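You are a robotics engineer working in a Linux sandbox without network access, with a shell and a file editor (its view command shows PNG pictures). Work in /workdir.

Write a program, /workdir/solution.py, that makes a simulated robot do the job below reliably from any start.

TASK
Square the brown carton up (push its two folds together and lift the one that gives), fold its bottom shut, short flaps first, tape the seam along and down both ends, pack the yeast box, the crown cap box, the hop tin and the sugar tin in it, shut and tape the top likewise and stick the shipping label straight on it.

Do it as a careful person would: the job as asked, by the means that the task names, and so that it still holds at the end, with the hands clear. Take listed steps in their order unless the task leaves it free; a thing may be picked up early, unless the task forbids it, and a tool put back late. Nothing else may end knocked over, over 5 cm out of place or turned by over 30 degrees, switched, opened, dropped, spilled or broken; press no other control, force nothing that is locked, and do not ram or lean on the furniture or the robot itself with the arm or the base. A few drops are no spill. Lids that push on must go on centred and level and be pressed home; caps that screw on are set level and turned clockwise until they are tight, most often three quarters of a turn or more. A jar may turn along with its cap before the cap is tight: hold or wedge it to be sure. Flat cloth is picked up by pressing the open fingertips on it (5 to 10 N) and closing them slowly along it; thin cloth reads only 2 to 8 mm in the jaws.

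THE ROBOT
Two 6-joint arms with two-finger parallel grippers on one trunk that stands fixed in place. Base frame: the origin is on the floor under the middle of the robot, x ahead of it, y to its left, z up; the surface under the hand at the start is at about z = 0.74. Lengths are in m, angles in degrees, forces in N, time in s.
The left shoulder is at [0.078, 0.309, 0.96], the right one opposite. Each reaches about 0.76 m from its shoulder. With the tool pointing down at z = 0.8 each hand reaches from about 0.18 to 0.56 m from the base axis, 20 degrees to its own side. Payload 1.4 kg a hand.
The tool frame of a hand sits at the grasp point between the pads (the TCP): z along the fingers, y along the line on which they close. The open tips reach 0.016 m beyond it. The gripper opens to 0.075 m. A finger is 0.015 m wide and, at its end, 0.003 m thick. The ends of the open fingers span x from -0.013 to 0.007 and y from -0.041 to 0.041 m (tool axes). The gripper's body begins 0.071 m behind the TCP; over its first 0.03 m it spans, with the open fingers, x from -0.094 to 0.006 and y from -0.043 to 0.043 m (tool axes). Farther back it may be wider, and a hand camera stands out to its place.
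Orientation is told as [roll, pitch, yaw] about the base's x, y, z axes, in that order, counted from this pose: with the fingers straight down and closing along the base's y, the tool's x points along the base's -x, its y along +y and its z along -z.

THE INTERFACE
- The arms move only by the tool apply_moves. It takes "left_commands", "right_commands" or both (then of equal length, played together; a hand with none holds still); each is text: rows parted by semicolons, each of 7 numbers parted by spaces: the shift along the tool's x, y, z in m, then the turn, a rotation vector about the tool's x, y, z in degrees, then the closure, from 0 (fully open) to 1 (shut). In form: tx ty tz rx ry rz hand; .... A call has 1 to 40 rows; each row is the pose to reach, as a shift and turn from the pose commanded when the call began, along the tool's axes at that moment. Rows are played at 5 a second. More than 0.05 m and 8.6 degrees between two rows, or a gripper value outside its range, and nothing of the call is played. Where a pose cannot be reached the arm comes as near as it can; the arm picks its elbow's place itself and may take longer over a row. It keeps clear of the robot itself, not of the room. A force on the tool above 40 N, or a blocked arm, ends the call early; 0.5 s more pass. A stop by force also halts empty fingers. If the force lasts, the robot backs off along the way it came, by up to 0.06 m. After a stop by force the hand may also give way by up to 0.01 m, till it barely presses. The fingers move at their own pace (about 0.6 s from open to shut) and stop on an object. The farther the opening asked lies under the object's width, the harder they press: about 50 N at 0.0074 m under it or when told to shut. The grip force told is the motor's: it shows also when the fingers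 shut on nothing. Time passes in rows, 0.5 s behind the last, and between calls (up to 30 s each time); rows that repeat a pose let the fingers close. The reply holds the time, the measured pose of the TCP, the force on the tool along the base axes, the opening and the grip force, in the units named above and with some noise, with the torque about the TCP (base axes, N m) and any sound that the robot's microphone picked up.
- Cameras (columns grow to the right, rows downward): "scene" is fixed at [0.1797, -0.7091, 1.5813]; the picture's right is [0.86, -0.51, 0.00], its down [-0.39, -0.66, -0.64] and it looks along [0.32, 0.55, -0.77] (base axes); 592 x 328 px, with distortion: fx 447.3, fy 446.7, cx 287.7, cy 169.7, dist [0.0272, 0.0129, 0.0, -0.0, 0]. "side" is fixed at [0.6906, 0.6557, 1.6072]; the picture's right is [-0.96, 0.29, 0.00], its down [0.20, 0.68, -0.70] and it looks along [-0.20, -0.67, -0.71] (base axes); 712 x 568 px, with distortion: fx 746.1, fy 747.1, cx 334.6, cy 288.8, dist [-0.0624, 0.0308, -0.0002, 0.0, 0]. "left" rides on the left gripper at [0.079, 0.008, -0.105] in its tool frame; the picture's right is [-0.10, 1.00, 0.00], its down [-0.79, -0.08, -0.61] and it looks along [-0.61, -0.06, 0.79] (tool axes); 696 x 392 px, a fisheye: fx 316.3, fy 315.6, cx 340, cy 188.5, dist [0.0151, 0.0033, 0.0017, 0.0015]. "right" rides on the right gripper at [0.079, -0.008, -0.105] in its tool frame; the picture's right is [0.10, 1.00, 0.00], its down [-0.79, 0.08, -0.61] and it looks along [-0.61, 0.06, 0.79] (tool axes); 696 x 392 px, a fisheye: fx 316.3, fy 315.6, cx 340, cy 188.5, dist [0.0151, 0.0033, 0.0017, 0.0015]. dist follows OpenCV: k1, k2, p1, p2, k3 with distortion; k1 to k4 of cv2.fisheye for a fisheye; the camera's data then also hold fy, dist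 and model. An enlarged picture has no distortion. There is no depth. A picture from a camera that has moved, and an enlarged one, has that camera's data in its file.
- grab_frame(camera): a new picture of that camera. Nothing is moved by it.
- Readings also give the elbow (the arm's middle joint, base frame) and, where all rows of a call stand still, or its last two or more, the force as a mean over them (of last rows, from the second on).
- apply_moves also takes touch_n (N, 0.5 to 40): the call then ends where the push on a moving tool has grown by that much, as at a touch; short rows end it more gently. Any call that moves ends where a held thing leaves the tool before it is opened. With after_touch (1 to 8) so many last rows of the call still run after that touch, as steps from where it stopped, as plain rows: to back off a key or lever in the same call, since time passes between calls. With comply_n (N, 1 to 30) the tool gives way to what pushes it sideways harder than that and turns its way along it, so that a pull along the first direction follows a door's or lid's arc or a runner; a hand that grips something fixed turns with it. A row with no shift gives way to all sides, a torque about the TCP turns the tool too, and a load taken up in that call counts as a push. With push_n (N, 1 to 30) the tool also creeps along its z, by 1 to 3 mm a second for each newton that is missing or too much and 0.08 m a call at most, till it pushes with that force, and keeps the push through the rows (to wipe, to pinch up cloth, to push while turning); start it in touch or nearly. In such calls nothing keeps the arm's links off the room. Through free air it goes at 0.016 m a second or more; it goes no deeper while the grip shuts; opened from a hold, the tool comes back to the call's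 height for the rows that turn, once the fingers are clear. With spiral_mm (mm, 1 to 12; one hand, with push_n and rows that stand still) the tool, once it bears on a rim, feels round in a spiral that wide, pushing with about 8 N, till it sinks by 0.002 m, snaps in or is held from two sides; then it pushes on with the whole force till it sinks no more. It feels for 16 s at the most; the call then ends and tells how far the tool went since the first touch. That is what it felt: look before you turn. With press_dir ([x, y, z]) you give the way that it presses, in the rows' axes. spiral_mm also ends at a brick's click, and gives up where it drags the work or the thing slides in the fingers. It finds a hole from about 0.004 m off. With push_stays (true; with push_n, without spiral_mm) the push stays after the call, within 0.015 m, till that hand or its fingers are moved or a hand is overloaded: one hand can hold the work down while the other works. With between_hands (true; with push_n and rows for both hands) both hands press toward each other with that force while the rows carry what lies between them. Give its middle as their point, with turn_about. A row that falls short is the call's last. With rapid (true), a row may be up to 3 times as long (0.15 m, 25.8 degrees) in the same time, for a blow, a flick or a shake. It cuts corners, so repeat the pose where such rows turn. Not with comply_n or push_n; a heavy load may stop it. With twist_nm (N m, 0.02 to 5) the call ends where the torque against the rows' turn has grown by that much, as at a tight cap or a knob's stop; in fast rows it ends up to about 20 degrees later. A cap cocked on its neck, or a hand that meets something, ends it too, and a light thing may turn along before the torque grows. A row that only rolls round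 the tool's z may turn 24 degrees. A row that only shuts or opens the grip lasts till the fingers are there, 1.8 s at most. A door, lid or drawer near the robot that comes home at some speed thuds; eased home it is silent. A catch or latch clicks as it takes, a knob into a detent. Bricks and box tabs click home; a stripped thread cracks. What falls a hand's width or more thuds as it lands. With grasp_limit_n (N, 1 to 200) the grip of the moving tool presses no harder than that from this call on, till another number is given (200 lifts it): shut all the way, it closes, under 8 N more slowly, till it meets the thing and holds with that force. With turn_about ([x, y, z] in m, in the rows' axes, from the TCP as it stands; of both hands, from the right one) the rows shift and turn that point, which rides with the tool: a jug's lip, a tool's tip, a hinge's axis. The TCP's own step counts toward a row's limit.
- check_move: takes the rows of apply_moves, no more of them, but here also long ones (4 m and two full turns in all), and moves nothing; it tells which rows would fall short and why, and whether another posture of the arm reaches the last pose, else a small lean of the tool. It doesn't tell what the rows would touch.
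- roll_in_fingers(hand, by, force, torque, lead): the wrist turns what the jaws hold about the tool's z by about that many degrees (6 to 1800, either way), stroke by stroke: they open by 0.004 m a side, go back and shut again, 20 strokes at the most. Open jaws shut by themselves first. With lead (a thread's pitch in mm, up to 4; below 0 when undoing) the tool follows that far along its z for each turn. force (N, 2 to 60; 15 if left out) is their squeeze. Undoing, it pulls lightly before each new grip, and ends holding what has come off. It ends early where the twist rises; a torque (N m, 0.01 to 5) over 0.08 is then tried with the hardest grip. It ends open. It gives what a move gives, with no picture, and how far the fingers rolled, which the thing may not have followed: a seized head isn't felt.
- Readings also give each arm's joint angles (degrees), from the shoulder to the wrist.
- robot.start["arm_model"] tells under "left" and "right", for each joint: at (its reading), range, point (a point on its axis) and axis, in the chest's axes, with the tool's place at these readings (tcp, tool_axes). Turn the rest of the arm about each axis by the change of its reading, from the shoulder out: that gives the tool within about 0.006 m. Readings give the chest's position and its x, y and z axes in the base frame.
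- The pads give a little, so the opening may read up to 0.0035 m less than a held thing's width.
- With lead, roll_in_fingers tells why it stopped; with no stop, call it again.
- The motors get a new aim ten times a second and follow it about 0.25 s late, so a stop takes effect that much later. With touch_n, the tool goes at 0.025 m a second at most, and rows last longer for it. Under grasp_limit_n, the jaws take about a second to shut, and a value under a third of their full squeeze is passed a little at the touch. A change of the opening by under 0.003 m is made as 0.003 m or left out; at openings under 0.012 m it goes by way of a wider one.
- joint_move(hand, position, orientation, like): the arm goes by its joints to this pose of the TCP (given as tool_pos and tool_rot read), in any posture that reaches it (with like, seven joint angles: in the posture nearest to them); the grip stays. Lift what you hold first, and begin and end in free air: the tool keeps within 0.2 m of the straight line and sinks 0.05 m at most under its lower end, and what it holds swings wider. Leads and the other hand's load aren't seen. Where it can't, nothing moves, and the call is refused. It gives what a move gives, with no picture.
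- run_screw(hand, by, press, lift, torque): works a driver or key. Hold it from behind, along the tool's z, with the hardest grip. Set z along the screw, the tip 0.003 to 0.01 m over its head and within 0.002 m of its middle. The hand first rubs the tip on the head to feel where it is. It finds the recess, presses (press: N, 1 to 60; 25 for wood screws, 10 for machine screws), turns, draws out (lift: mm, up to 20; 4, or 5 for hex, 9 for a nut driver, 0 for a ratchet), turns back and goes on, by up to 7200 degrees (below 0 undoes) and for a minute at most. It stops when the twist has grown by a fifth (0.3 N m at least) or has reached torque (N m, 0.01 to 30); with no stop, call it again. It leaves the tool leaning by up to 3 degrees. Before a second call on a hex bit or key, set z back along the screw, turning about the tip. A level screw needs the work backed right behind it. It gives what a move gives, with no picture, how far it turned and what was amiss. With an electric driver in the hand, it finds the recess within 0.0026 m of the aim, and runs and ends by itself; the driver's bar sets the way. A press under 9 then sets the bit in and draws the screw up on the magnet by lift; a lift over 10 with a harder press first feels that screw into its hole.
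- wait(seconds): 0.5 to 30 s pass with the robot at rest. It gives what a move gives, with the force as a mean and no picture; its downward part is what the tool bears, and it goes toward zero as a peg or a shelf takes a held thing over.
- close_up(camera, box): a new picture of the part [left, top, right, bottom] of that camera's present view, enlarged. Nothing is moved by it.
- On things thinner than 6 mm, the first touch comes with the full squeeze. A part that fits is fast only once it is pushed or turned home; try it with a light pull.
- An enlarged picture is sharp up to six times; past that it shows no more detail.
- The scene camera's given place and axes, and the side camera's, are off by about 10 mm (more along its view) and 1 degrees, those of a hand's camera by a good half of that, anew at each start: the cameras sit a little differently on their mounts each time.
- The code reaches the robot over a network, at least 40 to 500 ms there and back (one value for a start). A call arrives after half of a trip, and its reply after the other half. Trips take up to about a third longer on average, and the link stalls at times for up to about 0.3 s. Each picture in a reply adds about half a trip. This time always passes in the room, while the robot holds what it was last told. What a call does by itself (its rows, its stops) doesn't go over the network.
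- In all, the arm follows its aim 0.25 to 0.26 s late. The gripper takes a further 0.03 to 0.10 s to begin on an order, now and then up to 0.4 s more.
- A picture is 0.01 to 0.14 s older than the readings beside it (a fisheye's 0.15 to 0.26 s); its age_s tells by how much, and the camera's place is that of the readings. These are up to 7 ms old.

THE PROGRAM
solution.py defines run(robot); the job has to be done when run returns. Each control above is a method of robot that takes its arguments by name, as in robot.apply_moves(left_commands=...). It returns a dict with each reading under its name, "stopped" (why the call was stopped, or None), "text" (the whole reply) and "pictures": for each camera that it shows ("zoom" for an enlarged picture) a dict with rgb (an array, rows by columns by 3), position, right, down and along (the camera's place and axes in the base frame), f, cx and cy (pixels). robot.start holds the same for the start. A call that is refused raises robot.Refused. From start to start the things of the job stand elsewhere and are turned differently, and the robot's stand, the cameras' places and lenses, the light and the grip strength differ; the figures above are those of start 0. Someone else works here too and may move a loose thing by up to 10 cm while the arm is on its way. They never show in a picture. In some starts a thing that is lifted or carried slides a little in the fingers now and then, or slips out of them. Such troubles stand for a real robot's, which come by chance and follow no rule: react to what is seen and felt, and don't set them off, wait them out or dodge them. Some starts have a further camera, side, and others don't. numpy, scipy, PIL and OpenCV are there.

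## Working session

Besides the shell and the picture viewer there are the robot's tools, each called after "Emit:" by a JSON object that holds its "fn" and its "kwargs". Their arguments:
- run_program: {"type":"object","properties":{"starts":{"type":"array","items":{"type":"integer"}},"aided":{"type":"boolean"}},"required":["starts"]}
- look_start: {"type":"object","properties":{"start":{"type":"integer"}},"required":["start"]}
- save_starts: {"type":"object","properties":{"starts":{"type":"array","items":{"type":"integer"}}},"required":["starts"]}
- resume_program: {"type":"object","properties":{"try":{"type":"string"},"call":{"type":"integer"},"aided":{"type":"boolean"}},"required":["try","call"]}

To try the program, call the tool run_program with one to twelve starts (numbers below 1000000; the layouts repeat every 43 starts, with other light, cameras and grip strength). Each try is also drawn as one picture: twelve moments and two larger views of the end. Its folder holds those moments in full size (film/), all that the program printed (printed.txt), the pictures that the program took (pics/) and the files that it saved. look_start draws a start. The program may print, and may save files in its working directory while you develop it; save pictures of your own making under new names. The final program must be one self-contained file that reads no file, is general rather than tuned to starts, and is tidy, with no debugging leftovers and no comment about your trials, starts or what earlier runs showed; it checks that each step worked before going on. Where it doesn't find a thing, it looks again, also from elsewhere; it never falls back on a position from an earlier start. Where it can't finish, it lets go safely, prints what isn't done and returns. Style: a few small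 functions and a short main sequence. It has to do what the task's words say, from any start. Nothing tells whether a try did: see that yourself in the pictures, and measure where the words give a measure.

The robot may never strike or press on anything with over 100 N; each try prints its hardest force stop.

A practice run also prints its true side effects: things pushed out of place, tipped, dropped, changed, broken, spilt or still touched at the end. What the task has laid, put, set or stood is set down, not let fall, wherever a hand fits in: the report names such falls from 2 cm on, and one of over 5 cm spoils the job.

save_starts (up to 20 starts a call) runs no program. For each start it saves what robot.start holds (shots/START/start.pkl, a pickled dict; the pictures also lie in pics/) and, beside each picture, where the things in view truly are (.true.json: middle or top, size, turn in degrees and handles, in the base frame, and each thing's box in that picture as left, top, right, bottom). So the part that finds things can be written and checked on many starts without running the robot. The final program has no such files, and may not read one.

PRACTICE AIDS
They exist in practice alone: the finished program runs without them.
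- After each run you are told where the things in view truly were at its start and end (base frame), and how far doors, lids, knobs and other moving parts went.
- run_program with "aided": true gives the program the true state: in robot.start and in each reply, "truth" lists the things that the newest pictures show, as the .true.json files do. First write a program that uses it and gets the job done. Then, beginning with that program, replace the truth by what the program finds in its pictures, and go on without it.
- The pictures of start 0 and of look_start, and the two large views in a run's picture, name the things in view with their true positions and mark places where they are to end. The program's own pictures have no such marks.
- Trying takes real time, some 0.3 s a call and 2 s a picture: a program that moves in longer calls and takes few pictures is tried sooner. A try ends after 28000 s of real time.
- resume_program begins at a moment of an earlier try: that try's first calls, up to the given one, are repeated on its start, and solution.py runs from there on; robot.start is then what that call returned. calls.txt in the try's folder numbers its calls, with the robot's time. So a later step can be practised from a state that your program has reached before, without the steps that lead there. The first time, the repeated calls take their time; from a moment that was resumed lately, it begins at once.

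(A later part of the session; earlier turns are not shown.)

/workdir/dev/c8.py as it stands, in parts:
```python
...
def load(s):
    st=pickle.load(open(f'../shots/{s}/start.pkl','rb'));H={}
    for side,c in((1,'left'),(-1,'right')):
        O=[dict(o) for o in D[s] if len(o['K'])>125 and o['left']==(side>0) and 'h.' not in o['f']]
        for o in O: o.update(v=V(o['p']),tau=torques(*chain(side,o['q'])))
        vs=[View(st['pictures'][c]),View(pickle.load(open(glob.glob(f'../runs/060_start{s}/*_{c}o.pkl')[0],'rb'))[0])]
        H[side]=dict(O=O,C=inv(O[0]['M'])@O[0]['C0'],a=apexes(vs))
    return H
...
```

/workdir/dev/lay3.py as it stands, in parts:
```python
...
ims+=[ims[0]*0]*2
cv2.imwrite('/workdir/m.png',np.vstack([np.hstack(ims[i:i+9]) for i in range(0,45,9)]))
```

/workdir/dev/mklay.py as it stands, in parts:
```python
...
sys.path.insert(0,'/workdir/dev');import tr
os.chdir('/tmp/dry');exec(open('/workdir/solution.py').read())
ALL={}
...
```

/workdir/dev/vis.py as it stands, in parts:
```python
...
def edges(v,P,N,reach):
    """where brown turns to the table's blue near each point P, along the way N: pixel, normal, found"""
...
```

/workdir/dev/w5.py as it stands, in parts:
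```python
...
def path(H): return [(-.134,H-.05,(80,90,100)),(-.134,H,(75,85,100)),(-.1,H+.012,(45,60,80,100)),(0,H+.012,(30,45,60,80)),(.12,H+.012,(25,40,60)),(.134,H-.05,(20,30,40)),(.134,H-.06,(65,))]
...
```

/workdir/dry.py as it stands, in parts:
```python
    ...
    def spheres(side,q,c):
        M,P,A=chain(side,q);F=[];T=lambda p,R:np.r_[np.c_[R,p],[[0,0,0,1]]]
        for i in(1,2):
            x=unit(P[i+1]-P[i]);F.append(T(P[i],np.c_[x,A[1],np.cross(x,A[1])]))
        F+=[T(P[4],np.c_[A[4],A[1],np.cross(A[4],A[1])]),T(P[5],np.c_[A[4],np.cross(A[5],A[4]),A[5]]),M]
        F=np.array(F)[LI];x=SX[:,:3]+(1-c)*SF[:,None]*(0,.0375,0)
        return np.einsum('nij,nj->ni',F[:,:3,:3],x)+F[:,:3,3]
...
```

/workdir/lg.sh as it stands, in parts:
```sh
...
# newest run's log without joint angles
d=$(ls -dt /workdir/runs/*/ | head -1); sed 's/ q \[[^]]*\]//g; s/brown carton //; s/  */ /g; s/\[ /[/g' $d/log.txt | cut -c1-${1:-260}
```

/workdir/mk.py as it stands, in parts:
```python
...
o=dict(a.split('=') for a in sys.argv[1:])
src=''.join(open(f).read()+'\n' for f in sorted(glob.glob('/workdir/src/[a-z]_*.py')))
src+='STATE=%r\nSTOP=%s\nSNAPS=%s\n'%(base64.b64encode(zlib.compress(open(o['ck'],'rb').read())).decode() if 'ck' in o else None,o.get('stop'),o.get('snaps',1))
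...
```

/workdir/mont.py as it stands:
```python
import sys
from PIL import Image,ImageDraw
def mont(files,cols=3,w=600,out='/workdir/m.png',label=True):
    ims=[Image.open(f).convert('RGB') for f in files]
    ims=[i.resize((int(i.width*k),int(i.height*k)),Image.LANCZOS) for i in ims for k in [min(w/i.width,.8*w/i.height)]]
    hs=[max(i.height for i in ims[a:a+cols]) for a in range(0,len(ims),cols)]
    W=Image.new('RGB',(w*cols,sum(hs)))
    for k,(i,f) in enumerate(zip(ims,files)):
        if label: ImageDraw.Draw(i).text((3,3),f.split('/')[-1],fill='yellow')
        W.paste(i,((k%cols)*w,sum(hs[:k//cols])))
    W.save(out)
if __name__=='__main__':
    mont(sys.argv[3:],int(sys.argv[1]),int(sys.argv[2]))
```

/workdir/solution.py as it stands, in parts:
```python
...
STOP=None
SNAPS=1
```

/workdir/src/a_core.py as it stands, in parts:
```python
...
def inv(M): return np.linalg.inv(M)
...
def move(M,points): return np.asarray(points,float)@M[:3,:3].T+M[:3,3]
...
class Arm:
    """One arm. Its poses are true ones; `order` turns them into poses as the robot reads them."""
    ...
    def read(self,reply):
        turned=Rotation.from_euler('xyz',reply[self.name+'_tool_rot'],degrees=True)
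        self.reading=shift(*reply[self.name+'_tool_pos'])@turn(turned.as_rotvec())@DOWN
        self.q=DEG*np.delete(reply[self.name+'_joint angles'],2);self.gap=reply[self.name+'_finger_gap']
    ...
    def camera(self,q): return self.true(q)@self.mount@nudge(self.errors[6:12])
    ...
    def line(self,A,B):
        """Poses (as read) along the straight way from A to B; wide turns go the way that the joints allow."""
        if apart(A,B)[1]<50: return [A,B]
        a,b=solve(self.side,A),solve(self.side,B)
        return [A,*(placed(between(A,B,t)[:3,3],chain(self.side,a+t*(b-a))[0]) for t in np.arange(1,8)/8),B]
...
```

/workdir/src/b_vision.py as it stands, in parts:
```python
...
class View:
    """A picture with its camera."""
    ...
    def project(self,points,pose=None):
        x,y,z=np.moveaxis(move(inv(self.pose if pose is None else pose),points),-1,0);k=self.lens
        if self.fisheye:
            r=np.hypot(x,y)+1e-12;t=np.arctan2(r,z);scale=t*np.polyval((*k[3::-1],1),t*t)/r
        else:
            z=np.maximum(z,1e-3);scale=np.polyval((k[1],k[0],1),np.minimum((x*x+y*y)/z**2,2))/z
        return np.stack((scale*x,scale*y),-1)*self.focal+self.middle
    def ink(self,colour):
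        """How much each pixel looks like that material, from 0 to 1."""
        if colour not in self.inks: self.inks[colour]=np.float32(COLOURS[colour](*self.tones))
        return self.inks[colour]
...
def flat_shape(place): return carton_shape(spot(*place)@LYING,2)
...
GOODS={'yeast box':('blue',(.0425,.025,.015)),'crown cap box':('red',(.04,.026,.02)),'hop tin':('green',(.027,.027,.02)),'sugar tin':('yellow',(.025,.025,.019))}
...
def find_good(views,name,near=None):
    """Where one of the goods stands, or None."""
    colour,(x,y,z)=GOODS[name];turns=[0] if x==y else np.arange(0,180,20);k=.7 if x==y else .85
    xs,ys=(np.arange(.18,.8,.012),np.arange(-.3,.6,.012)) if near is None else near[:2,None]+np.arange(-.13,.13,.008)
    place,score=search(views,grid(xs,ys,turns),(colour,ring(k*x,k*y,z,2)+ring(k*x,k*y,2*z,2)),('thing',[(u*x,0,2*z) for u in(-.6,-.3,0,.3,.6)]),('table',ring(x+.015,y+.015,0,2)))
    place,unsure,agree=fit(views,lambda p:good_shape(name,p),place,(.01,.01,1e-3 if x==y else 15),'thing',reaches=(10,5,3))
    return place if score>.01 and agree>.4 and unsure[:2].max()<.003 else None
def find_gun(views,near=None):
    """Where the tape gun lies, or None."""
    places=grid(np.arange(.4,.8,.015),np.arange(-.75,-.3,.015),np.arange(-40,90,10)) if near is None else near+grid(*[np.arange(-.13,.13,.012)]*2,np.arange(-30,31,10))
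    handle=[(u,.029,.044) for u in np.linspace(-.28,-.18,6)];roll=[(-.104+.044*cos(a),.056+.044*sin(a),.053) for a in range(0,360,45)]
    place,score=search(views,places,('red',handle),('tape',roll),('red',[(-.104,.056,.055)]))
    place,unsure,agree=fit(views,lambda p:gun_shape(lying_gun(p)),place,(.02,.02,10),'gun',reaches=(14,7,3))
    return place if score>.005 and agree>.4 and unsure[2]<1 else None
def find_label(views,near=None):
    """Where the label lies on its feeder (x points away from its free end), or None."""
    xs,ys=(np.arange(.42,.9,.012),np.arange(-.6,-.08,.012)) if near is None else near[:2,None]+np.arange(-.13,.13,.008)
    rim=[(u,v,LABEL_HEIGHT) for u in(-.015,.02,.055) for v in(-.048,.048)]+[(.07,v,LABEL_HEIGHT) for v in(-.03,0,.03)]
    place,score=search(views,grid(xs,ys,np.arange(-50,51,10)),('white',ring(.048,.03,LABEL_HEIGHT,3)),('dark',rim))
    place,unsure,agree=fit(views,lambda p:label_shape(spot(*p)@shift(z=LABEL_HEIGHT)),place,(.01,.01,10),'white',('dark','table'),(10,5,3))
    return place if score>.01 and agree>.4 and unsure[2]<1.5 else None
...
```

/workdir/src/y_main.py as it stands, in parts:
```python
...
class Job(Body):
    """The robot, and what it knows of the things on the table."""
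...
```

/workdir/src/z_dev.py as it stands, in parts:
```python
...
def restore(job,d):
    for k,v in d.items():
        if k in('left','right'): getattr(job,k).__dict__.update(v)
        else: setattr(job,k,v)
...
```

Emit:
{"fn": "run_program", "kwargs": {"starts": [12,3,28,36,31], "aided": true}}

```text
start 12: the program ran to its end; ended at 31 s after 27 calls; force stops 0; side effects: none; picture: runs/062_start12/film.png
truly, at the start (base frame, m): brown carton middle [0.48, 0.075, 0.742], turned -90.0 degrees; yeast box middle [0.378, 0.305, 0.755], turned -171.0 degrees; brown carton inside top [0.435, 0.075, 0.828], turned -90.0 degrees; crown cap box middle [0.385, 0.469, 0.76], turned -155.0 degrees; hop tin middle [0.682, 0.282, 0.76], turned -85.0 degrees; sugar tin middle [0.568, 0.294, 0.759], turned 86.0 degrees; shipping label middle [0.665, -0.28, 0.815], turned -90.0 degrees; brown carton back bottom flap middle [0.386, -0.095, 0.752], turned to 0.0 degrees (shut 90.0, open 0.0); brown carton right bottom flap middle [0.39, -0.13, 0.745], turned to -0.0 degrees (shut 90.0, open 0.0); brown carton front bottom flap middle [0.386, 0.075, 0.742], turned to 0.0 degrees (shut 90.0, open 0.0); brown carton left bottom flap middle [0.39, 0.11, 0.749], turned to 0.0 degrees (shut 90.0, open 0.0); brown carton back wall middle [0.48, -0.095, 0.752], turned to 178.0 degrees (shut 90.0, open 0.0); brown carton left wall middle [0.48, 0.11, 0.749], turned to 2.0 degrees (shut 90.0, open 0.0); brown carton right wall middle [0.48, -0.13, 0.745], turned to 2.0 degrees (shut 90.0, open 0.0); brown carton back top flap middle [0.574, -0.095, 0.752], turned to 0.0 degrees (shut 90.0, open 0.0); brown carton left top flap middle [0.57, 0.11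, 0.749], turned to 0.0 degrees (shut 90.0, open 0.0)
truly, at the end (base frame, m): brown carton middle [0.48, 0.075, 0.742], turned -90.0 degrees; yeast box middle [0.378, 0.305, 0.755], turned -171.0 degrees; brown carton inside top [0.435, 0.075, 0.828], turned -90.0 degrees; crown cap box middle [0.385, 0.469, 0.76], turned -155.0 degrees; hop tin middle [0.682, 0.282, 0.76], turned -85.0 degrees; sugar tin middle [0.568, 0.294, 0.759], turned 86.0 degrees; shipping label middle [0.665, -0.28, 0.815], turned -90.0 degrees; brown carton back bottom flap middle [0.386, -0.095, 0.752], turned to 0.0 degrees (shut 90.0, open 0.0); brown carton left bottom flap middle [0.39, 0.11, 0.749], turned to 0.0 degrees (shut 90.0, open 0.0); brown carton right bottom flap middle [0.39, -0.13, 0.745], turned to -0.0 degrees (shut 90.0, open 0.0); brown carton front bottom flap middle [0.386, 0.075, 0.742], turned to 0.0 degrees (shut 90.0, open 0.0); brown carton back wall middle [0.48, -0.095, 0.752], turned to 178.0 degrees (shut 90.0, open 0.0); brown carton right wall middle [0.48, -0.13, 0.745], turned to 2.0 degrees (shut 90.0, open 0.0); brown carton left wall middle [0.48, 0.11, 0.749], turned to 2.0 degrees (shut 90.0, open 0.0); brown carton right top flap middle [0.57, -0.13, 0.745], turned to -0.0 degrees (shut 90.0, open 0.0); brown carton back top flap middle [0.574, -0.095, 0.752], turned to 0.0 degrees (shut 90.0, open 0.0)
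truly, parts that move: brown carton back bottom flap turns from 90 (shut) to 0 (open) degrees: 0 at the start, 0 to 0 on the way, 0 at the end; brown carton right bottom flap turns from 90 (shut) to 0 (open) degrees: -0 at the start, -0 to -0 on the way, -0 at the end; brown carton front bottom flap turns from 90 (shut) to 0 (open) degrees: 0 at the start, 0 to 0 on the way, 0 at the end; brown carton left bottom flap turns from 90 (shut) to 0 (open) degrees: 0 at the start, 0 to 0 on the way, 0 at the end; brown carton back wall turns from 90 (shut) to 0 (open) degrees: 178 at the start, 178 to 178 on the way, 178 at the end; brown carton left wall turns from 90 (shut) to 0 (open) degrees: 2 at the start, 2 to 2 on the way, 2 at the end; brown carton right wall turns from 90 (shut) to 0 (open) degrees: 2 at the start, 2 to 2 on the way, 2 at the end; brown carton back top flap turns from 90 (shut) to 0 (open) degrees: 0 at the start, 0 to 0 on the way, 0 at the end

start 3: the program ran to its end; ended at 26 s after 27 calls; force stops 0; side effects: none; picture: runs/062_start3/film.png
truly, at the start (base frame, m): brown carton middle [0.33, 0.075, 0.742], turned -90.0 degrees; yeast box middle [0.226, 0.296, 0.755], turned 98.0 degrees; brown carton inside top [0.285, 0.075, 0.828], turned -90.0 degrees; crown cap box middle [0.295, 0.454, 0.76], turned -67.0 degrees; hop tin middle [0.445, 0.276, 0.76], turned 141.0 degrees; sugar tin middle [0.546, 0.201, 0.759], turned -51.0 degrees; shipping label middle [0.515, -0.28, 0.815], turned -90.0 degrees; brown carton back bottom flap middle [0.236, -0.095, 0.752], turned to 0.0 degrees (shut 90.0, open 0.0); brown carton back wall middle [0.33, -0.095, 0.752], turned to 178.0 degrees (shut 90.0, open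 0.0); brown carton right bottom flap middle [0.24, -0.13, 0.745], turned to -0.0 degrees (shut 90.0, open 0.0); brown carton front bottom flap middle [0.236, 0.075, 0.742], turned to 0.0 degrees (shut 90.0, open 0.0); brown carton right wall middle [0.33, -0.13, 0.745], turned to 2.0 degrees (shut 90.0, open 0.0); brown carton left bottom flap middle [0.24, 0.11, 0.749], turned to 0.0 degrees (shut 90.0, open 0.0); brown carton left wall middle [0.33, 0.11, 0.749], turned to 2.0 degrees (shut 90.0, open 0.0); brown carton back top flap middle [0.424, -0.095, 0.752], turned to 0.0 degrees (shut 90.0, open 0.0); brown carton right top flap middle [0.42, -0.13, 0.745], turned to -0.0 degrees (shut 90.0, open 0.0)
truly, at the end (base frame, m): brown carton middle [0.33, 0.075, 0.742], turned -90.0 degrees; yeast box middle [0.226, 0.296, 0.755], turned 98.0 degrees; brown carton inside top [0.285, 0.075, 0.828], turned -90.0 degrees; crown cap box middle [0.295, 0.454, 0.76], turned -67.0 degrees; hop tin middle [0.445, 0.276, 0.76], turned 141.0 degrees; sugar tin middle [0.546, 0.201, 0.759], turned -51.0 degrees; shipping label middle [0.515, -0.28, 0.815], turned -90.0 degrees; brown carton left bottom flap middle [0.24, 0.11, 0.749], turned to 0.0 degrees (shut 90.0, open 0.0); brown carton back bottom flap middle [0.236, -0.095, 0.752], turned to 0.0 degrees (shut 90.0, open 0.0); brown carton right bottom flap middle [0.24, -0.13, 0.745], turned to -0.0 degrees (shut 90.0, open 0.0); brown carton left wall middle [0.33, 0.11, 0.749], turned to 2.0 degrees (shut 90.0, open 0.0); brown carton back wall middle [0.33, -0.095, 0.752], turned to 178.0 degrees (shut 90.0, open 0.0); brown carton right wall middle [0.33, -0.13, 0.745], turned to 2.0 degrees (shut 90.0,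 open 0.0); brown carton front bottom flap middle [0.236, 0.075, 0.742], turned to 0.0 degrees (shut 90.0, open 0.0); brown carton left top flap middle [0.42, 0.11, 0.749], turned to 0.0 degrees (shut 90.0, open 0.0); brown carton back top flap middle [0.424, -0.095, 0.752], turned to 0.0 degrees (shut 90.0, open 0.0)
truly, parts that move: brown carton back bottom flap turns from 90 (shut) to 0 (open) degrees: 0 at the start, 0 to 0 on the way, 0 at the end; brown carton back wall turns from 90 (shut) to 0 (open) degrees: 178 at the start, 178 to 178 on the way, 178 at the end; brown carton right bottom flap turns from 90 (shut) to 0 (open) degrees: -0 at the start, -0 to -0 on the way, -0 at the end; brown carton front bottom flap turns from 90 (shut) to 0 (open) degrees: 0 at the start, 0 to 0 on the way, 0 at the end; brown carton right wall turns from 90 (shut) to 0 (open) degrees: 2 at the start, 2 to 2 on the way, 2 at the end; brown carton left bottom flap turns from 90 (shut) to 0 (open) degrees: 0 at the start, 0 to 0 on the way, 0 at the end; brown carton left wall turns from 90 (shut) to 0 (open) degrees: 2 at the start, 2 to 2 on the way, 2 at the end; brown carton back top flap turns from 90 (shut) to 0 (open) degrees: 0 at the start, 0 to 0 on the way, 0 at the end

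start 28: the program ran to its end; ended at 31 s after 27 calls; force stops 0; side effects: none; picture: runs/062_start28/film.png
truly, at the start (base frame, m): brown carton middle [0.497, -0.087, 0.742], turned -100.0 degrees; yeast box middle [0.725, 0.022, 0.755], turned -97.0 degrees; brown carton inside top [0.453, -0.079, 0.828], turned -100.0 degrees; crown cap box middle [0.435, 0.313, 0.76], turned 45.0 degrees; hop tin middle [0.461, 0.122, 0.76], turned -89.0 degrees; sugar tin middle [0.575, 0.268, 0.759], turned 26.0 degrees; shipping label middle [0.671, -0.38, 0.815], turned -112.0 degrees; brown carton left bottom flap middle [0.415, -0.037, 0.749], turned to 0.0 degrees (shut 90.0, open 0.0); brown carton back bottom flap middle [0.374, -0.238, 0.752], turned to 0.0 degrees (shut 90.0, open 0.0); brown carton front bottom flap middle [0.405, -0.071, 0.742], turned to 0.0 degrees (shut 90.0, open 0.0); brown carton right bottom flap middle [0.372, -0.273, 0.745], turned to -0.0 degrees (shut 90.0, open 0.0); brown carton left wall middle [0.504, -0.053, 0.749], turned to 2.0 degrees (shut 90.0, open 0.0); brown carton back wall middle [0.467, -0.255, 0.752], turned to 178.0 degrees (shut 90.0, open 0.0); brown carton right wall middle [0.46, -0.289, 0.745], turned to 2.0 degrees (shut 90.0, open 0.0); brown carton back top flap middle [0.559, -0.272, 0.752], turned to 0.0 degrees (shut 90.0, open 0.0); brown carton left top flap middle [0.592, -0.069, 0.749], turned to 0.0 degrees (shut 90.0, open 0.0)
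truly, at the end (base frame, m): brown carton middle [0.497, -0.087, 0.742], turned -100.0 degrees; yeast box middle [0.725, 0.022, 0.755], turned -97.0 degrees; brown carton inside top [0.453, -0.079, 0.828], turned -100.0 degrees; crown cap box middle [0.435, 0.313, 0.76], turned 45.0 degrees; hop tin middle [0.461, 0.122, 0.76], turned -89.0 degrees; sugar tin middle [0.575, 0.268, 0.759], turned 26.0 degrees; shipping label middle [0.671, -0.38, 0.815], turned -112.0 degrees; brown carton back bottom flap middle [0.374, -0.238, 0.752], turned to 0.0 degrees (shut 90.0, open 0.0); brown carton front bottom flap middle [0.405, -0.071, 0.742], turned to 0.0 degrees (shut 90.0, open 0.0); brown carton left bottom flap middle [0.415, -0.037, 0.749], turned to 0.0 degrees (shut 90.0, open 0.0); brown carton right bottom flap middle [0.372, -0.273, 0.745], turned to -0.0 degrees (shut 90.0, open 0.0); brown carton back wall middle [0.467, -0.255, 0.752], turned to 178.0 degrees (shut 90.0, open 0.0); brown carton left wall middle [0.504, -0.053, 0.749], turned to 2.0 degrees (shut 90.0, open 0.0); brown carton right wall middle [0.46, -0.289, 0.745], turned to 2.0 degrees (shut 90.0, open 0.0); brown carton back top flap middle [0.559, -0.272, 0.752], turned to 0.0 degrees (shut 90.0, open 0.0)
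truly, parts that move: brown carton left bottom flap turns from 90 (shut) to 0 (open) degrees: 0 at the start, 0 to 0 on the way, 0 at the end; brown carton back bottom flap turns from 90 (shut) to 0 (open) degrees: 0 at the start, 0 to 0 on the way, 0 at the end; brown carton front bottom flap turns from 90 (shut) to 0 (open) degrees: 0 at the start, 0 to 0 on the way, 0 at the end; brown carton right bottom flap turns from 90 (shut) to 0 (open) degrees: -0 at the start, -0 to -0 on the way, -0 at the end; brown carton left wall turns from 90 (shut) to 0 (open) degrees: 2 at the start, 2 to 2 on the way, 2 at the end; brown carton back wall turns from 90 (shut) to 0 (open) degrees: 178 at the start, 178 to 178 on the way, 178 at the end; brown carton right wall turns from 90 (shut) to 0 (open) degrees: 2 at the start, 2 to 2 on the way, 2 at the end; brown carton back top flap turns from 90 (shut) to 0 (open) degrees: 0 at the start, 0 to 0 on the way, 0 at the end

start 36: the program ran to its end; ended at 25 s after 27 calls; force stops 0; side effects: none; picture: runs/062_start36/film.png
truly, at the start (base frame, m): brown carton middle [0.389, -0.219, 0.742], turned -84.0 degrees; yeast box middle [0.342, 0.071, 0.755], turned 82.0 degrees; brown carton inside top [0.345, -0.224, 0.828], turned -84.0 degrees; crown cap box middle [0.504, -0.005, 0.76], turned 68.0 degrees; hop tin middle [0.629, -0.077, 0.76], turned 76.0 degrees; sugar tin middle [0.487, 0.22, 0.759], turned 14.0 degrees; shipping label middle [0.615, -0.48, 0.815], turned -90.0 degrees; brown carton left wall middle [0.385, -0.184, 0.749], turned to 2.0 degrees (shut 90.0, open 0.0); brown carton front bottom flap middle [0.296, -0.23, 0.742], turned to 0.0 degrees (shut 90.0, open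 0.0); brown carton left bottom flap middle [0.296, -0.194, 0.749], turned to 0.0 degrees (shut 90.0, open 0.0); brown carton back wall middle [0.408, -0.388, 0.752], turned to 178.0 degrees (shut 90.0, open 0.0); brown carton back bottom flap middle [0.314, -0.398, 0.752], turned to 0.0 degrees (shut 90.0, open 0.0); brown carton front top flap middle [0.482, -0.209, 0.742], turned to 0.0 degrees (shut 90.0, open 0.0); brown carton left top flap middle [0.474, -0.175, 0.749], turned to 0.0 degrees (shut 90.0, open 0.0); brown carton right wall middle [0.411, -0.423, 0.745], turned to 2.0 degrees (shut 90.0, open 0.0); brown carton back top flap middle [0.501, -0.378, 0.752], turned to 0.0 degrees (shut 90.0, open 0.0)
truly, at the end (base frame, m): brown carton middle [0.389, -0.219, 0.742], turned -84.0 degrees; yeast box middle [0.342, 0.071, 0.755], turned 82.0 degrees; brown carton inside top [0.345, -0.224, 0.828], turned -84.0 degrees; crown cap box middle [0.504, -0.005, 0.76], turned 68.0 degrees; hop tin middle [0.629, -0.077, 0.76], turned 76.0 degrees; sugar tin middle [0.487, 0.22, 0.759], turned 14.0 degrees; shipping label middle [0.615, -0.48, 0.815], turned -90.0 degrees; brown carton left bottom flap middle [0.296, -0.194, 0.749], turned to 0.0 degrees (shut 90.0, open 0.0); brown carton front bottom flap middle [0.296, -0.23, 0.742], turned to 0.0 degrees (shut 90.0, open 0.0); brown carton left wall middle [0.385, -0.184, 0.749], turned to 2.0 degrees (shut 90.0, open 0.0); brown carton left top flap middle [0.474, -0.175, 0.749], turned to 0.0 degrees (shut 90.0, open 0.0); brown carton front top flap middle [0.482, -0.209, 0.742], turned to 0.0 degrees (shut 90.0, open 0.0); brown carton back bottom flap middle [0.314, -0.398, 0.752], turned to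 0.0 degrees (shut 90.0, open 0.0); brown carton back wall middle [0.408, -0.388, 0.752], turned to 178.0 degrees (shut 90.0, open 0.0); brown carton right bottom flap middle [0.322, -0.433, 0.745], turned to -0.0 degrees (shut 90.0, open 0.0); brown carton right wall middle [0.411, -0.423, 0.745], turned to 2.0 degrees (shut 90.0, open 0.0)
truly, parts that move: brown carton left wall turns from 90 (shut) to 0 (open) degrees: 2 at the start, 2 to 2 on the way, 2 at the end; brown carton front bottom flap turns from 90 (shut) to 0 (open) degrees: 0 at the start, 0 to 0 on the way, 0 at the end; brown carton left bottom flap turns from 90 (shut) to 0 (open) degrees: 0 at the start, 0 to 0 on the way, 0 at the end; brown carton back wall turns from 90 (shut) to 0 (open) degrees: 178 at the start, 178 to 178 on the way, 178 at the end; brown carton back bottom flap turns from 90 (shut) to 0 (open) degrees: 0 at the start, 0 to 0 on the way, 0 at the end; brown carton front top flap turns from 90 (shut) to 0 (open) degrees: 0 at the start, 0 to 0 on the way, 0 at the end; brown carton left top flap turns from 90 (shut) to 0 (open) degrees: 0 at the start, 0 to 0 on the way, 0 at the end; brown carton right wall turns from 90 (shut) to 0 (open) degrees: 2 at the start, 2 to 2 on the way, 2 at the end

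start 31: the program ran to its end; ended at 38 s after 27 calls; force stops 0; side effects: none; picture: runs/062_start31/film.png
truly, at the start (base frame, m): brown carton middle [0.404, -0.044, 0.742], turned -69.0 degrees; yeast box middle [0.582, 0.192, 0.755], turned -99.0 degrees; brown carton inside top [0.363, -0.06, 0.828], turned -69.0 degrees; crown cap box middle [0.433, 0.363, 0.76], turned 57.0 degrees; hop tin middle [0.425, 0.202, 0.76], turned -126.0 degrees; sugar tin middle [0.587, 0.064, 0.759], turned 105.0 degrees; shipping label middle [0.728, -0.316, 0.815], turned -106.0 degrees; brown carton front bottom flap middle [0.317, -0.078, 0.742], turned to 0.0 degrees (shut 90.0, open 0.0); brown carton left bottom flap middle [0.308, -0.044, 0.749], turned to 0.0 degrees (shut 90.0, open 0.0); brown carton left wall middle [0.392, -0.012, 0.749], turned to 2.0 degrees (shut 90.0, open 0.0); brown carton back bottom flap middle [0.378, -0.237, 0.752], turned to 0.0 degrees (shut 90.0, open 0.0); brown carton back wall middle [0.466, -0.203, 0.752], turned to 178.0 degrees (shut 90.0, open 0.0); brown carton right bottom flap middle [0.394, -0.268, 0.745], turned to -0.0 degrees (shut 90.0, open 0.0); brown carton left top flap middle [0.476, 0.021, 0.749], turned to 0.0 degrees (shut 90.0, open 0.0); brown carton front top flap middle [0.492, -0.011, 0.742], turned to 0.0 degrees (shut 90.0, open 0.0); brown carton right wall middle [0.478, -0.236, 0.745], turned to 2.0 degrees (shut 90.0, open 0.0)
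truly, at the end (base frame, m): brown carton middle [0.404, -0.044, 0.742], turned -69.0 degrees; yeast box middle [0.582, 0.192, 0.755], turned -99.0 degrees; brown carton inside top [0.363, -0.06, 0.828], turned -69.0 degrees; crown cap box middle [0.433, 0.363, 0.76], turned 57.0 degrees; hop tin middle [0.425, 0.202, 0.76], turned -126.0 degrees; sugar tin middle [0.587, 0.064, 0.759], turned 105.0 degrees; shipping label middle [0.728, -0.316, 0.815], turned -106.0 degrees; brown carton front bottom flap middle [0.317, -0.078, 0.742], turned to 0.0 degrees (shut 90.0, open 0.0); brown carton left bottom flap middle [0.308, -0.044, 0.749], turned to 0.0 degrees (shut 90.0, open 0.0); brown carton back bottom flap middle [0.378, -0.237, 0.752], turned to 0.0 degrees (shut 90.0, open 0.0); brown carton right bottom flap middle [0.394, -0.268, 0.745], turned to -0.0 degrees (shut 90.0, open 0.0); brown carton left wall middle [0.392, -0.012, 0.749], turned to 2.0 degrees (shut 90.0, open 0.0); brown carton back wall middle [0.466, -0.203, 0.752], turned to 178.0 degrees (shut 90.0, open 0.0); brown carton right wall middle [0.478, -0.236, 0.745], turned to 2.0 degrees (shut 90.0, open 0.0); brown carton left top flap middle [0.476, 0.021, 0.749], turned to 0.0 degrees (shut 90.0, open 0.0); brown carton front top flap middle [0.492, -0.011, 0.742], turned to 0.0 degrees (shut 90.0, open 0.0)
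truly, parts that move: brown carton front bottom flap turns from 90 (shut) to 0 (open) degrees: 0 at the start, 0 to 0 on the way, 0 at the end; brown carton left bottom flap turns from 90 (shut) to 0 (open) degrees: 0 at the start, 0 to 0 on the way, 0 at the end; brown carton left wall turns from 90 (shut) to 0 (open) degrees: 2 at the start, 2 to 2 on the way, 2 at the end; brown carton back bottom flap turns from 90 (shut) to 0 (open) degrees: 0 at the start, 0 to 0 on the way, 0 at the end; brown carton back wall turns from 90 (shut) to 0 (open) degrees: 178 at the start, 178 to 178 on the way, 178 at the end; brown carton right bottom flap turns from 90 (shut) to 0 (open) degrees: -0 at the start, -0 to -0 on the way, -0 at the end; brown carton left top flap turns from 90 (shut) to 0 (open) degrees: 0 at the start, 0 to 0 on the way, 0 at the end; brown carton front top flap turns from 90 (shut) to 0 (open) degrees: 0 at the start, 0 to 0 on the way, 0 at the end
```

```bash
cd /workdir; for d in runs/062*; do echo $d; grep -v 'play' $d/log.txt | cut -c1-200; done; grep play runs/062_start12/log.txt | cut -c1-220
```

```text
runs/062_start12
[0 0s] STEP 0 survey
[25 23s] cpu 5
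[25 23s] ERR flat (0 -3)-0 yeast (1 -1)-1 crown None hop t (5 -5) sugar (3 -4) gun (-1 -3)-0 label None
[25 23s] edges 0.27000000000000013 0.580000000000001
[26 30s] CHECKPOINT 00_survey 26
[27 30s]    snap s027_survey_end bw178 lw2 rw2
[27 30s] DONE
runs/062_start28
[0 0s] STEP 0 survey
[25 23s] cpu 5
[25 23s] ERR flat (9 1)-0 yeast (10 0)1 crown None hop t (8 1) sugar (7 1) gun (11 1)-0 label (11 6)3
[25 23s] edges 0.31500000000000017 0.44500000000000084
[26 31s] CHECKPOINT 00_survey 26
[27 31s]    snap s027_survey_end bw178 lw2 rw2
[27 31s] DONE
runs/062_start3
[0 0s] STEP 0 survey
[25 19s] cpu 6
[25 19s] ERR flat (6 2)0 yeast None crown None hop t (5 2) sugar (6 3) gun (9 4)0 label (7 4)0
[25 19s] edges 0.15000000000000002 0.640000000000001
[26 25s] CHECKPOINT 00_survey 26
[27 25s]    snap s027_survey_end bw178 lw2 rw2
[27 25s] DONE
runs/062_start31
[0 0s] STEP 0 survey
[25 29s] cpu 5
[25 29s] ERR flat (-4 -3)0 yeast (-6 -2)-0 crown (-6 -2)1 hop t (-6 -3) sugar (-5 -2) gun (-5 -1)0 label None
[25 29s] edges 0.2250000000000001 0.4850000000000009
[26 37s] CHECKPOINT 00_survey 26
[27 37s]    snap s027_survey_end bw178 lw2 rw2
[27 37s] DONE
runs/062_start36
[0 0s] STEP 0 survey
[25 18s] cpu 6
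[25 18s] ERR flat (-2 2)0 yeast (-4 5)0 crown (-3 5)-1 hop t (-1 3) sugar (-3 4) label None
[25 18s] edges 0.2300000000000001 0.3950000000000008
[26 25s] CHECKPOINT 00_survey 26
[27 25s]    snap s027_survey_end bw178 lw2 rw2
[27 25s] DONE
[1 2s]   play 8  L (273 299 999) e(3 -1 -1) 0deg F(1 0 1) g75.0 q(0 -10 108 74 90 1) R (273 -301 998) e(3 -2 -2) 0deg F(2 0 0) g75.0 q(0 -10 108 74 90 0)
[4 5s]   play 5  L (399 299 969) e(-1 -2 -1) 0deg F(0 0 0) g75.0 q(0 16 88 67 90 0) R (398 -300 969) e(-2 0 -1) 0deg F(-3 0 0) g75.0 q(0 15 89 66 90 0)
[7 7s]   play 5  L (359 160 890) e(0 1 0) 0deg F(0 -1 -1) g75.0 q(21 30 88 67 80 -4) R (361 -160 890) e(1 -1 0) 0deg F(-3 0 0) g75.0 q(21 31 88 67 80 -4)
[10 10s]   play 7  L (331 270 890) e(0 0 0) 1deg F(1 0 0) g75.0 q(-11 18 112 57 61 -1) R (329 -270 888) e(-2 0 -2) 0deg F(2 0 0) g75.0 q(-11 18 112 56 60 -2)
[13 14s]   play 13  L (341 280 899) e(1 0 -1) 1deg F(1 0 -1) g75.0 q(-13 18 108 73 47 -102) R (341 -281 897) e(1 -1 -2) 0deg F(2 0 0) g75.0 q(-13 18 108 73 46 -102)
[16 17s]   play 7  L (311 399 900) e(1 -1 0) 0deg F(1 0 0) g75.0 q(-40 -12 140 34 45 -85) R (309 -402 900) e(-1 -2 0) 0deg F(1 2 -1) g75.0 q(-41 -12 140 35 45 -86)
[19 20s]   play 6  L (266 212 896) e(-4 3 -4) 1deg F(0 3 0) g75.0 q(49 -38 162 14 127 4) R (268 -211 898) e(-2 -1 -2) 0deg F(0 -3 3) g75.0 q(49 -37 161 14 128 4)
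[22 23s]   play 9  L (270 151 1047) e(0 1 -2) 0deg F(-3 1 -3) g75.0 q(40 -9 97 74 90 -33) R (269 -152 1050) e(-1 -2 0) 0deg F(-1 -1 -2) g75.0 q(40 -10 97 74 89 -33)
```

```bash
cd /workdir; cat > off.py <<'E'
"""offline helpers: from off import *"""
import pickle,os,glob,sys
os.makedirs('/tmp/dry',exist_ok=True);os.chdir('/tmp/dry')
import subprocess
exec(''.join(open(f).read()+'\n' for f in sorted(glob.glob('/workdir/src/[a-z]_*.py')))+'STATE=None;STOP=None;SNAPS=0\n',globals())
from PIL import Image,ImageDraw
def rd(p): return sorted(glob.glob('/workdir/runs/'+p))[-1]
def load_job(run,name='00'):
    first,d,n,cams=pickle.load(open(sorted(glob.glob(rd(run)+'/ck_%s*.pkl'%name))[-1],'rb'));job=Job.__new__(Job)
    job.left,job.right=job.arms=Arm.__new__(Arm),Arm.__new__(Arm);restore(job,d);return job
def load_views(run,job,lo=0,hi=9999,step=None):
    V=[]
    for f in sorted(glob.glob(rd(run)+'/v*.pkl'),key=lambda f:int(f.split('/v')[-1].split('_')[0])):
        n=int(f.split('/v')[-1].split('_')[0])
        if not lo<=n<=hi: continue
        d=pickle.load(open(f,'rb'))
        if step and d['step']!=step: continue
        p=dict(d['p'],rgb=np.array(Image.open(f[:-3]+'png')));arm=d['arm'] and getattr(job,d['arm'])
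        v=View(p,arm.camera(d['q']) if arm else job.scene,arm,d['q']);v.n=n;v.truth={t['name']:t for t in d['truth'] or []};v.tools=d['tools'];v.extra=d;V.append(v)
    return V
def draw(view,shapes=(),crop=None,size=400,ink=None,edges=None,points=None):
    rgb=view.picture['rgb'] if ink is None else np.uint8(np.repeat(view.ink(ink)[...,None],3,2)*200+view.picture['rgb']*.2)
    H,W=rgb.shape[:2];box=(0,0,W,H)
    if crop is not None:
        c=view.project(np.array(crop[0]));r=view.focal[0]*crop[1]/np.linalg.norm(crop[0]-view.pose[:3,3]);box=(c[0]-r,c[1]-r*.75,c[0]+r,c[1]+r*.75)
    k=size/(box[2]-box[0]);im=Image.fromarray(rgb).transform((size,int((box[3]-box[1])*k)),Image.EXTENT,box,Image.BICUBIC);D=ImageDraw.Draw(im)
    px=lambda p:(p+.5-box[:2])*k
    for shape,col in zip(shapes,('lime','magenta','cyan','yellow')):
        for pose,half in zip(*shape):
            for a,i,j in np.ndindex(3,2,2):
                P=move(pose,(np.roll((0.,2*i-1,2*j-1),a)+np.outer(np.linspace(-1,1,8),np.eye(3)[a]))*half)
                if (move(inv(view.pose),P)[:,2]>0).all(): D.line([tuple(p) for p in px(view.project(P))],fill=col)
    for p in(edges.pixels if edges else [] if points is None else view.project(points)): x,y=px(p);D.ellipse((x-1,y-1,x+1,y+1),fill='red')
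    D.text((2,2),'%s %s'%(getattr(view,'n',''),view.arm.name if view.arm else 'scene'),fill='yellow');return im
def sheet(ims,cols,out='/workdir/m.png'):
    w=max(i.width for i in ims);h=max(i.height for i in ims);S=Image.new('RGB',(w*cols,h*-(-len(ims)//cols)))
    for k,i in enumerate(ims): S.paste(i,(k%cols*w,k//cols*h))
    S.save(out)
E
cat > /tmp/a.py <<'E'
import sys;sys.path.insert(0,'/workdir')
from off import *
import off
_fit=off.fit;_search=off.search
def f(*a,**k): r=_fit(*a,**k);print('   fit',r[0],r[1],'%.2f'%r[2],end='');return r
def g(*a,**k): r=_search(*a,**k);print('\n  search',r[0],'%.3f'%r[1],end='');return r
off.fit=f;off.search=g
L=pickle.load(open('/workdir/layouts.pkl','rb'))
for s in(12,3,28,31,36):
    job=load_job('062_start%d'%s);V=load_views('062_start%d'%s,job);print('\n',s,end='')
    for n in GOODS: find_good([v for v in V if v.arm is not job.right],n);print(' true',L[s][n],end='')
    find_label([v for v in V if v.arm is not job.left]);print(' true',L[s]['label'],end='');find_gun([v for v in V if v.arm is not job.left])
    if s==12: sheet([draw(v,[flat_shape(job.flat)],size=430) for v in V if v.arm is not job.right],3)
E
python3 /tmp/a.py
```

```text
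 12
  search [ 0.372  0.3   20.   ] 0.040   fit [0.379 0.304 8.381] [0.    0.    0.564] 0.75 true [   0.378    0.305 -171.   ]
  search [0.24  0.036 0.   ] 0.096   fit [0.249 0.029 1.273] [0.001 0.005 2.4  ] 0.12 true [   0.385    0.469 -155.   ]
  search [0.684 0.288 0.   ] 0.074   fit [ 0.687  0.277 -0.   ] [0.001 0.    0.001] 0.64 true [  0.682   0.282 -85.   ]
  search [0.564 0.288 0.   ] 0.122   fit [ 0.571  0.29  -0.   ] [0.    0.    0.001] 0.90 true [ 0.568  0.294 86.   ]
  search [ 0.792 -0.084 50.   ] 0.187   fit [ 0.787 -0.087 55.287] [0.003 0.003 4.708] 0.05 true [ 0.665 -0.28   0.   ]
  search [ 0.64 -0.45  0.  ] 0.075   fit [ 0.643 -0.435  4.775] [0.    0.    0.158] 0.79
 3
  search [  0.228   0.3   100.   ] 0.006   fit [ 0.23   0.298 98.557] [0.    0.001 0.597] 0.54 true [ 0.226  0.296 98.   ]
  search [ 0.348 -0.3   20.   ] 0.037   fit [ 0.356 -0.298 15.4  ] [0.003 0.009 4.236] 0.04 true [  0.295   0.454 -67.   ]
  search [0.456 0.276 0.   ] 0.186   fit [ 0.45   0.278 -0.   ] [0.    0.    0.001] 0.81 true [  0.445   0.276 141.   ]
  search [0.552 0.204 0.   ] 0.129   fit [0.552 0.204 0.   ] [0.    0.    0.001] 0.67 true [  0.546   0.201 -51.   ]
  search [ 0.516 -0.276  0.   ] 0.439   fit [ 0.522 -0.276  0.175] [0.    0.    0.383] 0.82 true [ 0.515 -0.28   0.   ]
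  search [ 0.505 -0.435  0.   ] 0.024   fit [ 0.503 -0.427  5.237] [0.    0.001 0.235] 0.76
 28
  search [ 0.732  0.024 80.   ] 0.060   fit [ 0.735  0.022 83.915] [0.001 0.001 1.879] 0.52 true [  0.725   0.022 -97.   ]
  search [ 0.444  0.312 80.   ] 0.153   fit [ 0.442  0.312 68.175] [0.001 0.001 1.477] 0.31 true [ 0.435  0.313 45.   ]
  search [0.468 0.132 0.   ] 0.348   fit [0.469 0.123 0.   ] [0.    0.    0.001] 0.84 true [  0.461   0.122 -89.   ]
  search [0.576 0.264 0.   ] 0.113   fit [ 0.582  0.269 -0.   ] [0.    0.    0.001] 0.91 true [ 0.575  0.268 26.   ]
  search [  0.684  -0.372 -20.   ] 0.211   fit [  0.682  -0.374 -19.345] [0.001 0.001 0.797] 0.57 true [  0.671  -0.38  -22.   ]
  search [ 0.7   -0.585  0.   ] 0.063   fit [ 0.705 -0.58   4.919] [0.001 0.001 0.301] 0.83
 31
  search [ 0.576  0.192 80.   ] 0.224   fit [ 0.576  0.19  80.922] [0.    0.    0.805] 0.70 true [  0.582   0.192 -99.   ]
  search [ 0.432  0.36  40.   ] 0.086   fit [ 0.427  0.361 57.579] [0.    0.    0.436] 0.97 true [ 0.433  0.363 57.   ]
  search [0.42  0.204 0.   ] 0.207   fit [ 0.419  0.199 -0.   ] [0.    0.    0.001] 0.87 true [   0.425    0.202 -126.   ]
  search [0.552 0.096 0.   ] 0.110   fit [0.582 0.062 0.   ] [0.001 0.    0.001] 0.87 true [  0.587   0.064 105.   ]
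  search [  0.816  -0.168 -50.   ] 0.318   fit [  0.806  -0.164 -43.424] [0.005 0.004 7.335] 0.02 true [  0.728  -0.316 -16.   ]
  search [ 0.58 -0.54  0.  ] 0.031   fit [ 0.589 -0.533  5.292] [0.    0.001 0.241] 0.80
 36
  search [ 0.336  0.084 80.   ] 0.457   fit [ 0.338  0.076 82.171] [0.    0.    0.469] 0.67 true [ 0.342  0.071 82.   ]
  search [ 0.492  0.012 40.   ] 0.488   fit [ 0.501 -0.    66.665] [0.    0.    0.907] 0.90 true [ 0.504 -0.005 68.   ]
  search [ 0.624 -0.072  0.   ] 0.149   fit [ 0.628 -0.074  0.   ] [0.001 0.001 0.001] 0.64 true [ 0.629 -0.077 76.   ]
  search [0.48  0.216 0.   ] 0.182   fit [0.484 0.224 0.   ] [0.    0.    0.001] 0.80 true [ 0.487  0.22  14.   ]
  search [  0.804  -0.264 -50.   ] 0.234   fit [  0.796  -0.27  -55.619] [0.004 0.004 4.906] 0.03 true [ 0.615 -0.48   0.   ]
  search [ 0.58 -0.6  10.  ] 0.015   fit [ 0.59  -0.628  4.974] [0.    0.001 0.321] 0.87
```

View /workdir/m.png

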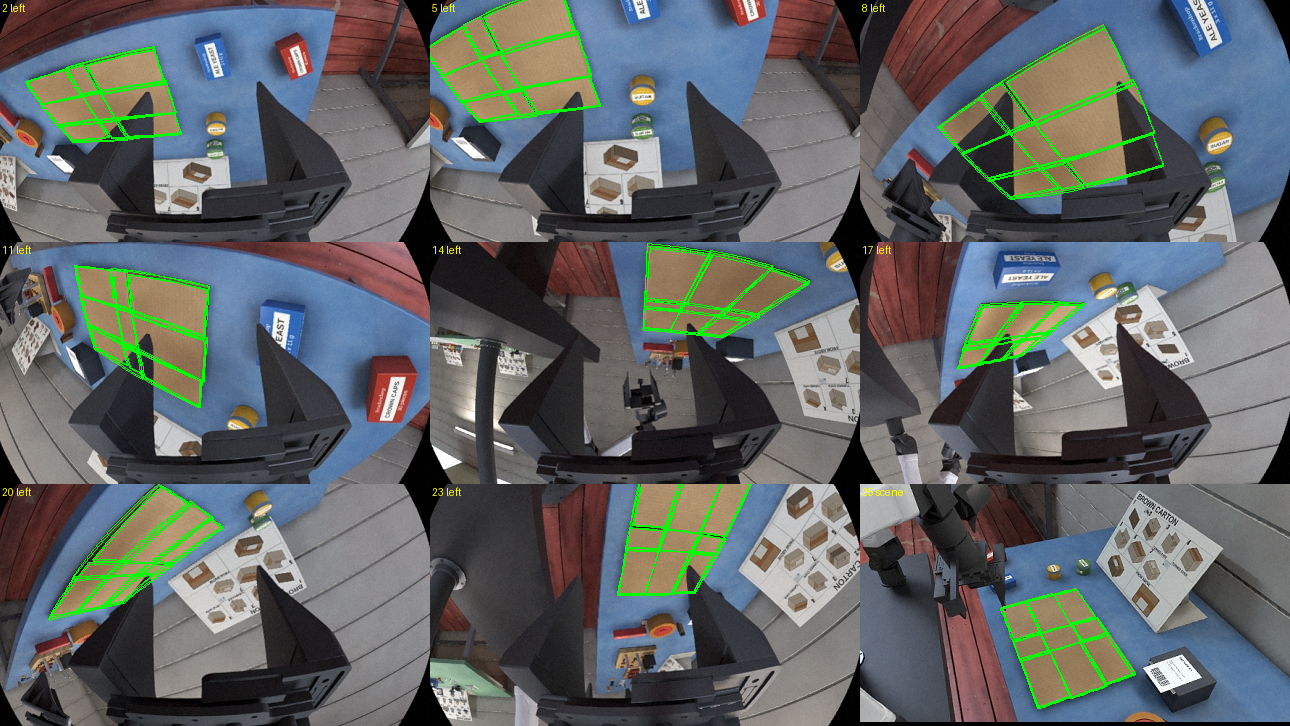

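```bash
cd /workdir; python3 - <<'E'
import pickle,numpy as np
np.set_printoptions(precision=3,suppress=True,linewidth=200)
LI,SX,SF,SM,BEAM=pickle.load(open('dev/spheres.pkl','rb'))
for i,(l,x,f) in enumerate(zip(LI,SX,SF)): print(i,l,(x*1000).round().astype(int),int(f),end=' | ')
print(SM)
P=[]
for s in range(43):
    st=pickle.load(open(f'shots/{s}/start.pkl','rb'));p=st['pictures']['scene'];P.append(np.r_[p['position'],p['along'],p['f'],p['rgb'].shape[:2]])
P=np.array(P);print(P.min(0),P.max(0),P.std(0),sep='\n')
E
python3 mont.py 4 330 $(for s in 3 6 13 28 30 36 39 17; do ls shots/$s/pics/*scene.png | head -1; done)
```

```text
0 0 [100   0   0  40] 0 | 1 0 [179   5  -1  45] 0 | 2 0 [264   0   0  40] 0 | 3 1 [20  0 40 40] 0 | 4 1 [70  0 40 35] 0 | 5 1 [117  15  31  50] 0 | 6 1 [170   0  20  35] 0 | 7 1 [204 -11   8  47] 0 | 8 1 [250  -1  -2  63] 0 | 9 2 [-1 -2  2 53] 0 | 10 2 [ 29   0 -27  32] 0 | 11 3 [  8  17 -30  27] 0 | 12 4 [ -60   -5 -137   31] 0 | 13 4 [ -48    1 -106   18] 0 | 14 4 [-88 -36 -67  15] 0 | 15 4 [-89  34 -72  17] 0 | 16 4 [ -6 -38 -69  12] 0 | 17 4 [-19  33 -81  14] 0 | 18 4 [  87    1 -109   12] 0 | 19 4 [  33   -1 -109    4] 0 | 20 4 [-17   8  10  10] 1 | 21 4 [ -4   2 -21  11] 1 | 22 4 [ -4  11 -47  14] 1 | 23 4 [-50  32 -43  13] 1 | 24 4 [-72  16 -59  11] 1 | 25 4 [ 4  1 16 10] -1 | 26 4 [-11 -17 -14  15] -1 | 27 4 [  0 -18 -42  10] -1 | 28 4 [-44 -15 -56   9] -1 | 29 4 [-81 -14 -62  15] -1 | -0.012150093608813896
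[ -0.55   -0.986   1.376  -0.363  -0.794  -0.964 325.1   328.    592.   ]
[  0.862   1.095   2.034   0.551   0.692  -0.575 447.3   328.    592.   ]
[ 0.27   0.735  0.146  0.24   0.598  0.085 40.624  0.     0.   ]
```

View /workdir/m.png

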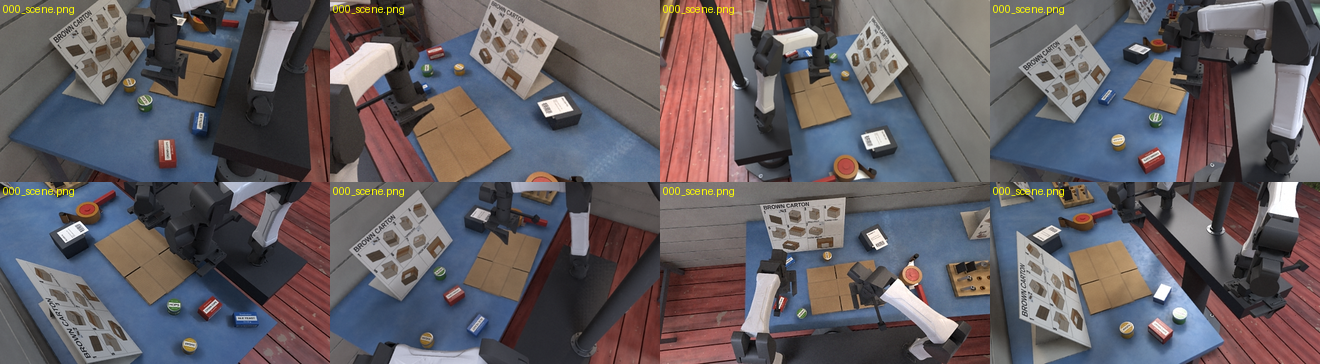

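```bash
cd /workdir; cat runs/*/log.txt 2>/dev/null | grep -a ' play ' | sed -E 's/.* q \[[^]]*\]//; s/.* q\([^)]*\)//' | sed -E 's/[-0-9.]+/N/g' | sort | uniq -c | sort -rn | cut -c1-420 | head -24
```

```text
   1159 
     14  heard: rip
      8  left hand out of reach, approached as far as the arm can: row N (row N: the arm would meet the other arm; short by N m and N degrees)
      7  right hand out of reach, approached as far as the arm can: row N (row N: the arm would meet the other arm; short by N m and N degrees)
      5  heard: snap
      3  the left forearm leant on something, up to N N
      3  stopped in row N (right hand): the force on the tool passed its limit at N N (the readings are from after the stop); the commanded pose is now the measured one
      3  stopped in row N (right hand): the force on the tool changed by as much as was asked; the commanded pose now lies on the row's line, as far along as the tool got
      3  right hand out of reach, approached as far as the arm can: row N (row N: joint N at its end (N is at the shoulder); short by N m and N degrees)
      3  heard: snap, rip
      3  heard: rip, rip, rip, rip
      2  stops so far: N, the hardest at N N
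      2  stopped in row N (left hand): the force on the tool passed its limit at N N (the readings are from after the stop); the commanded pose is now the measured one
      2  stopped in row N (left hand): the force on the tool changed by as much as was asked; the commanded pose now lies on the row's line, as far along as the tool got
      2  heard: rip, rip
      1  stops so far: N, the hardest at N N stopped in row N (right hand): the force on the tool passed its limit at N N (the readings are from after the stop); the commanded pose is now the measured one
      1  stopped in row N (left hand): the arm was blocked (hand on something outside); the commanded pose is now the measured one
      1  right hand out of reach, approached as far as the arm can: row N (row N: the arm would meet the robot's body; short by N m and N degrees)
      1  right hand out of reach, approached as far as the arm can: row N (row N: the arm can't take that pose from this posture; short by N m and N degrees)
      1  left hand out of reach, approached as far as the arm can: row N (row N: the arm would meet the other arm; short by N m and N degrees) the left forearm leant on something, up to N N
      1  left hand out of reach, approached as far as the arm can: row N (row N: joint N at its end (N is at the shoulder); short by N m and N degrees)
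      1  heard: snap, rip, rip
      1  heard: rip, rip, rip
```

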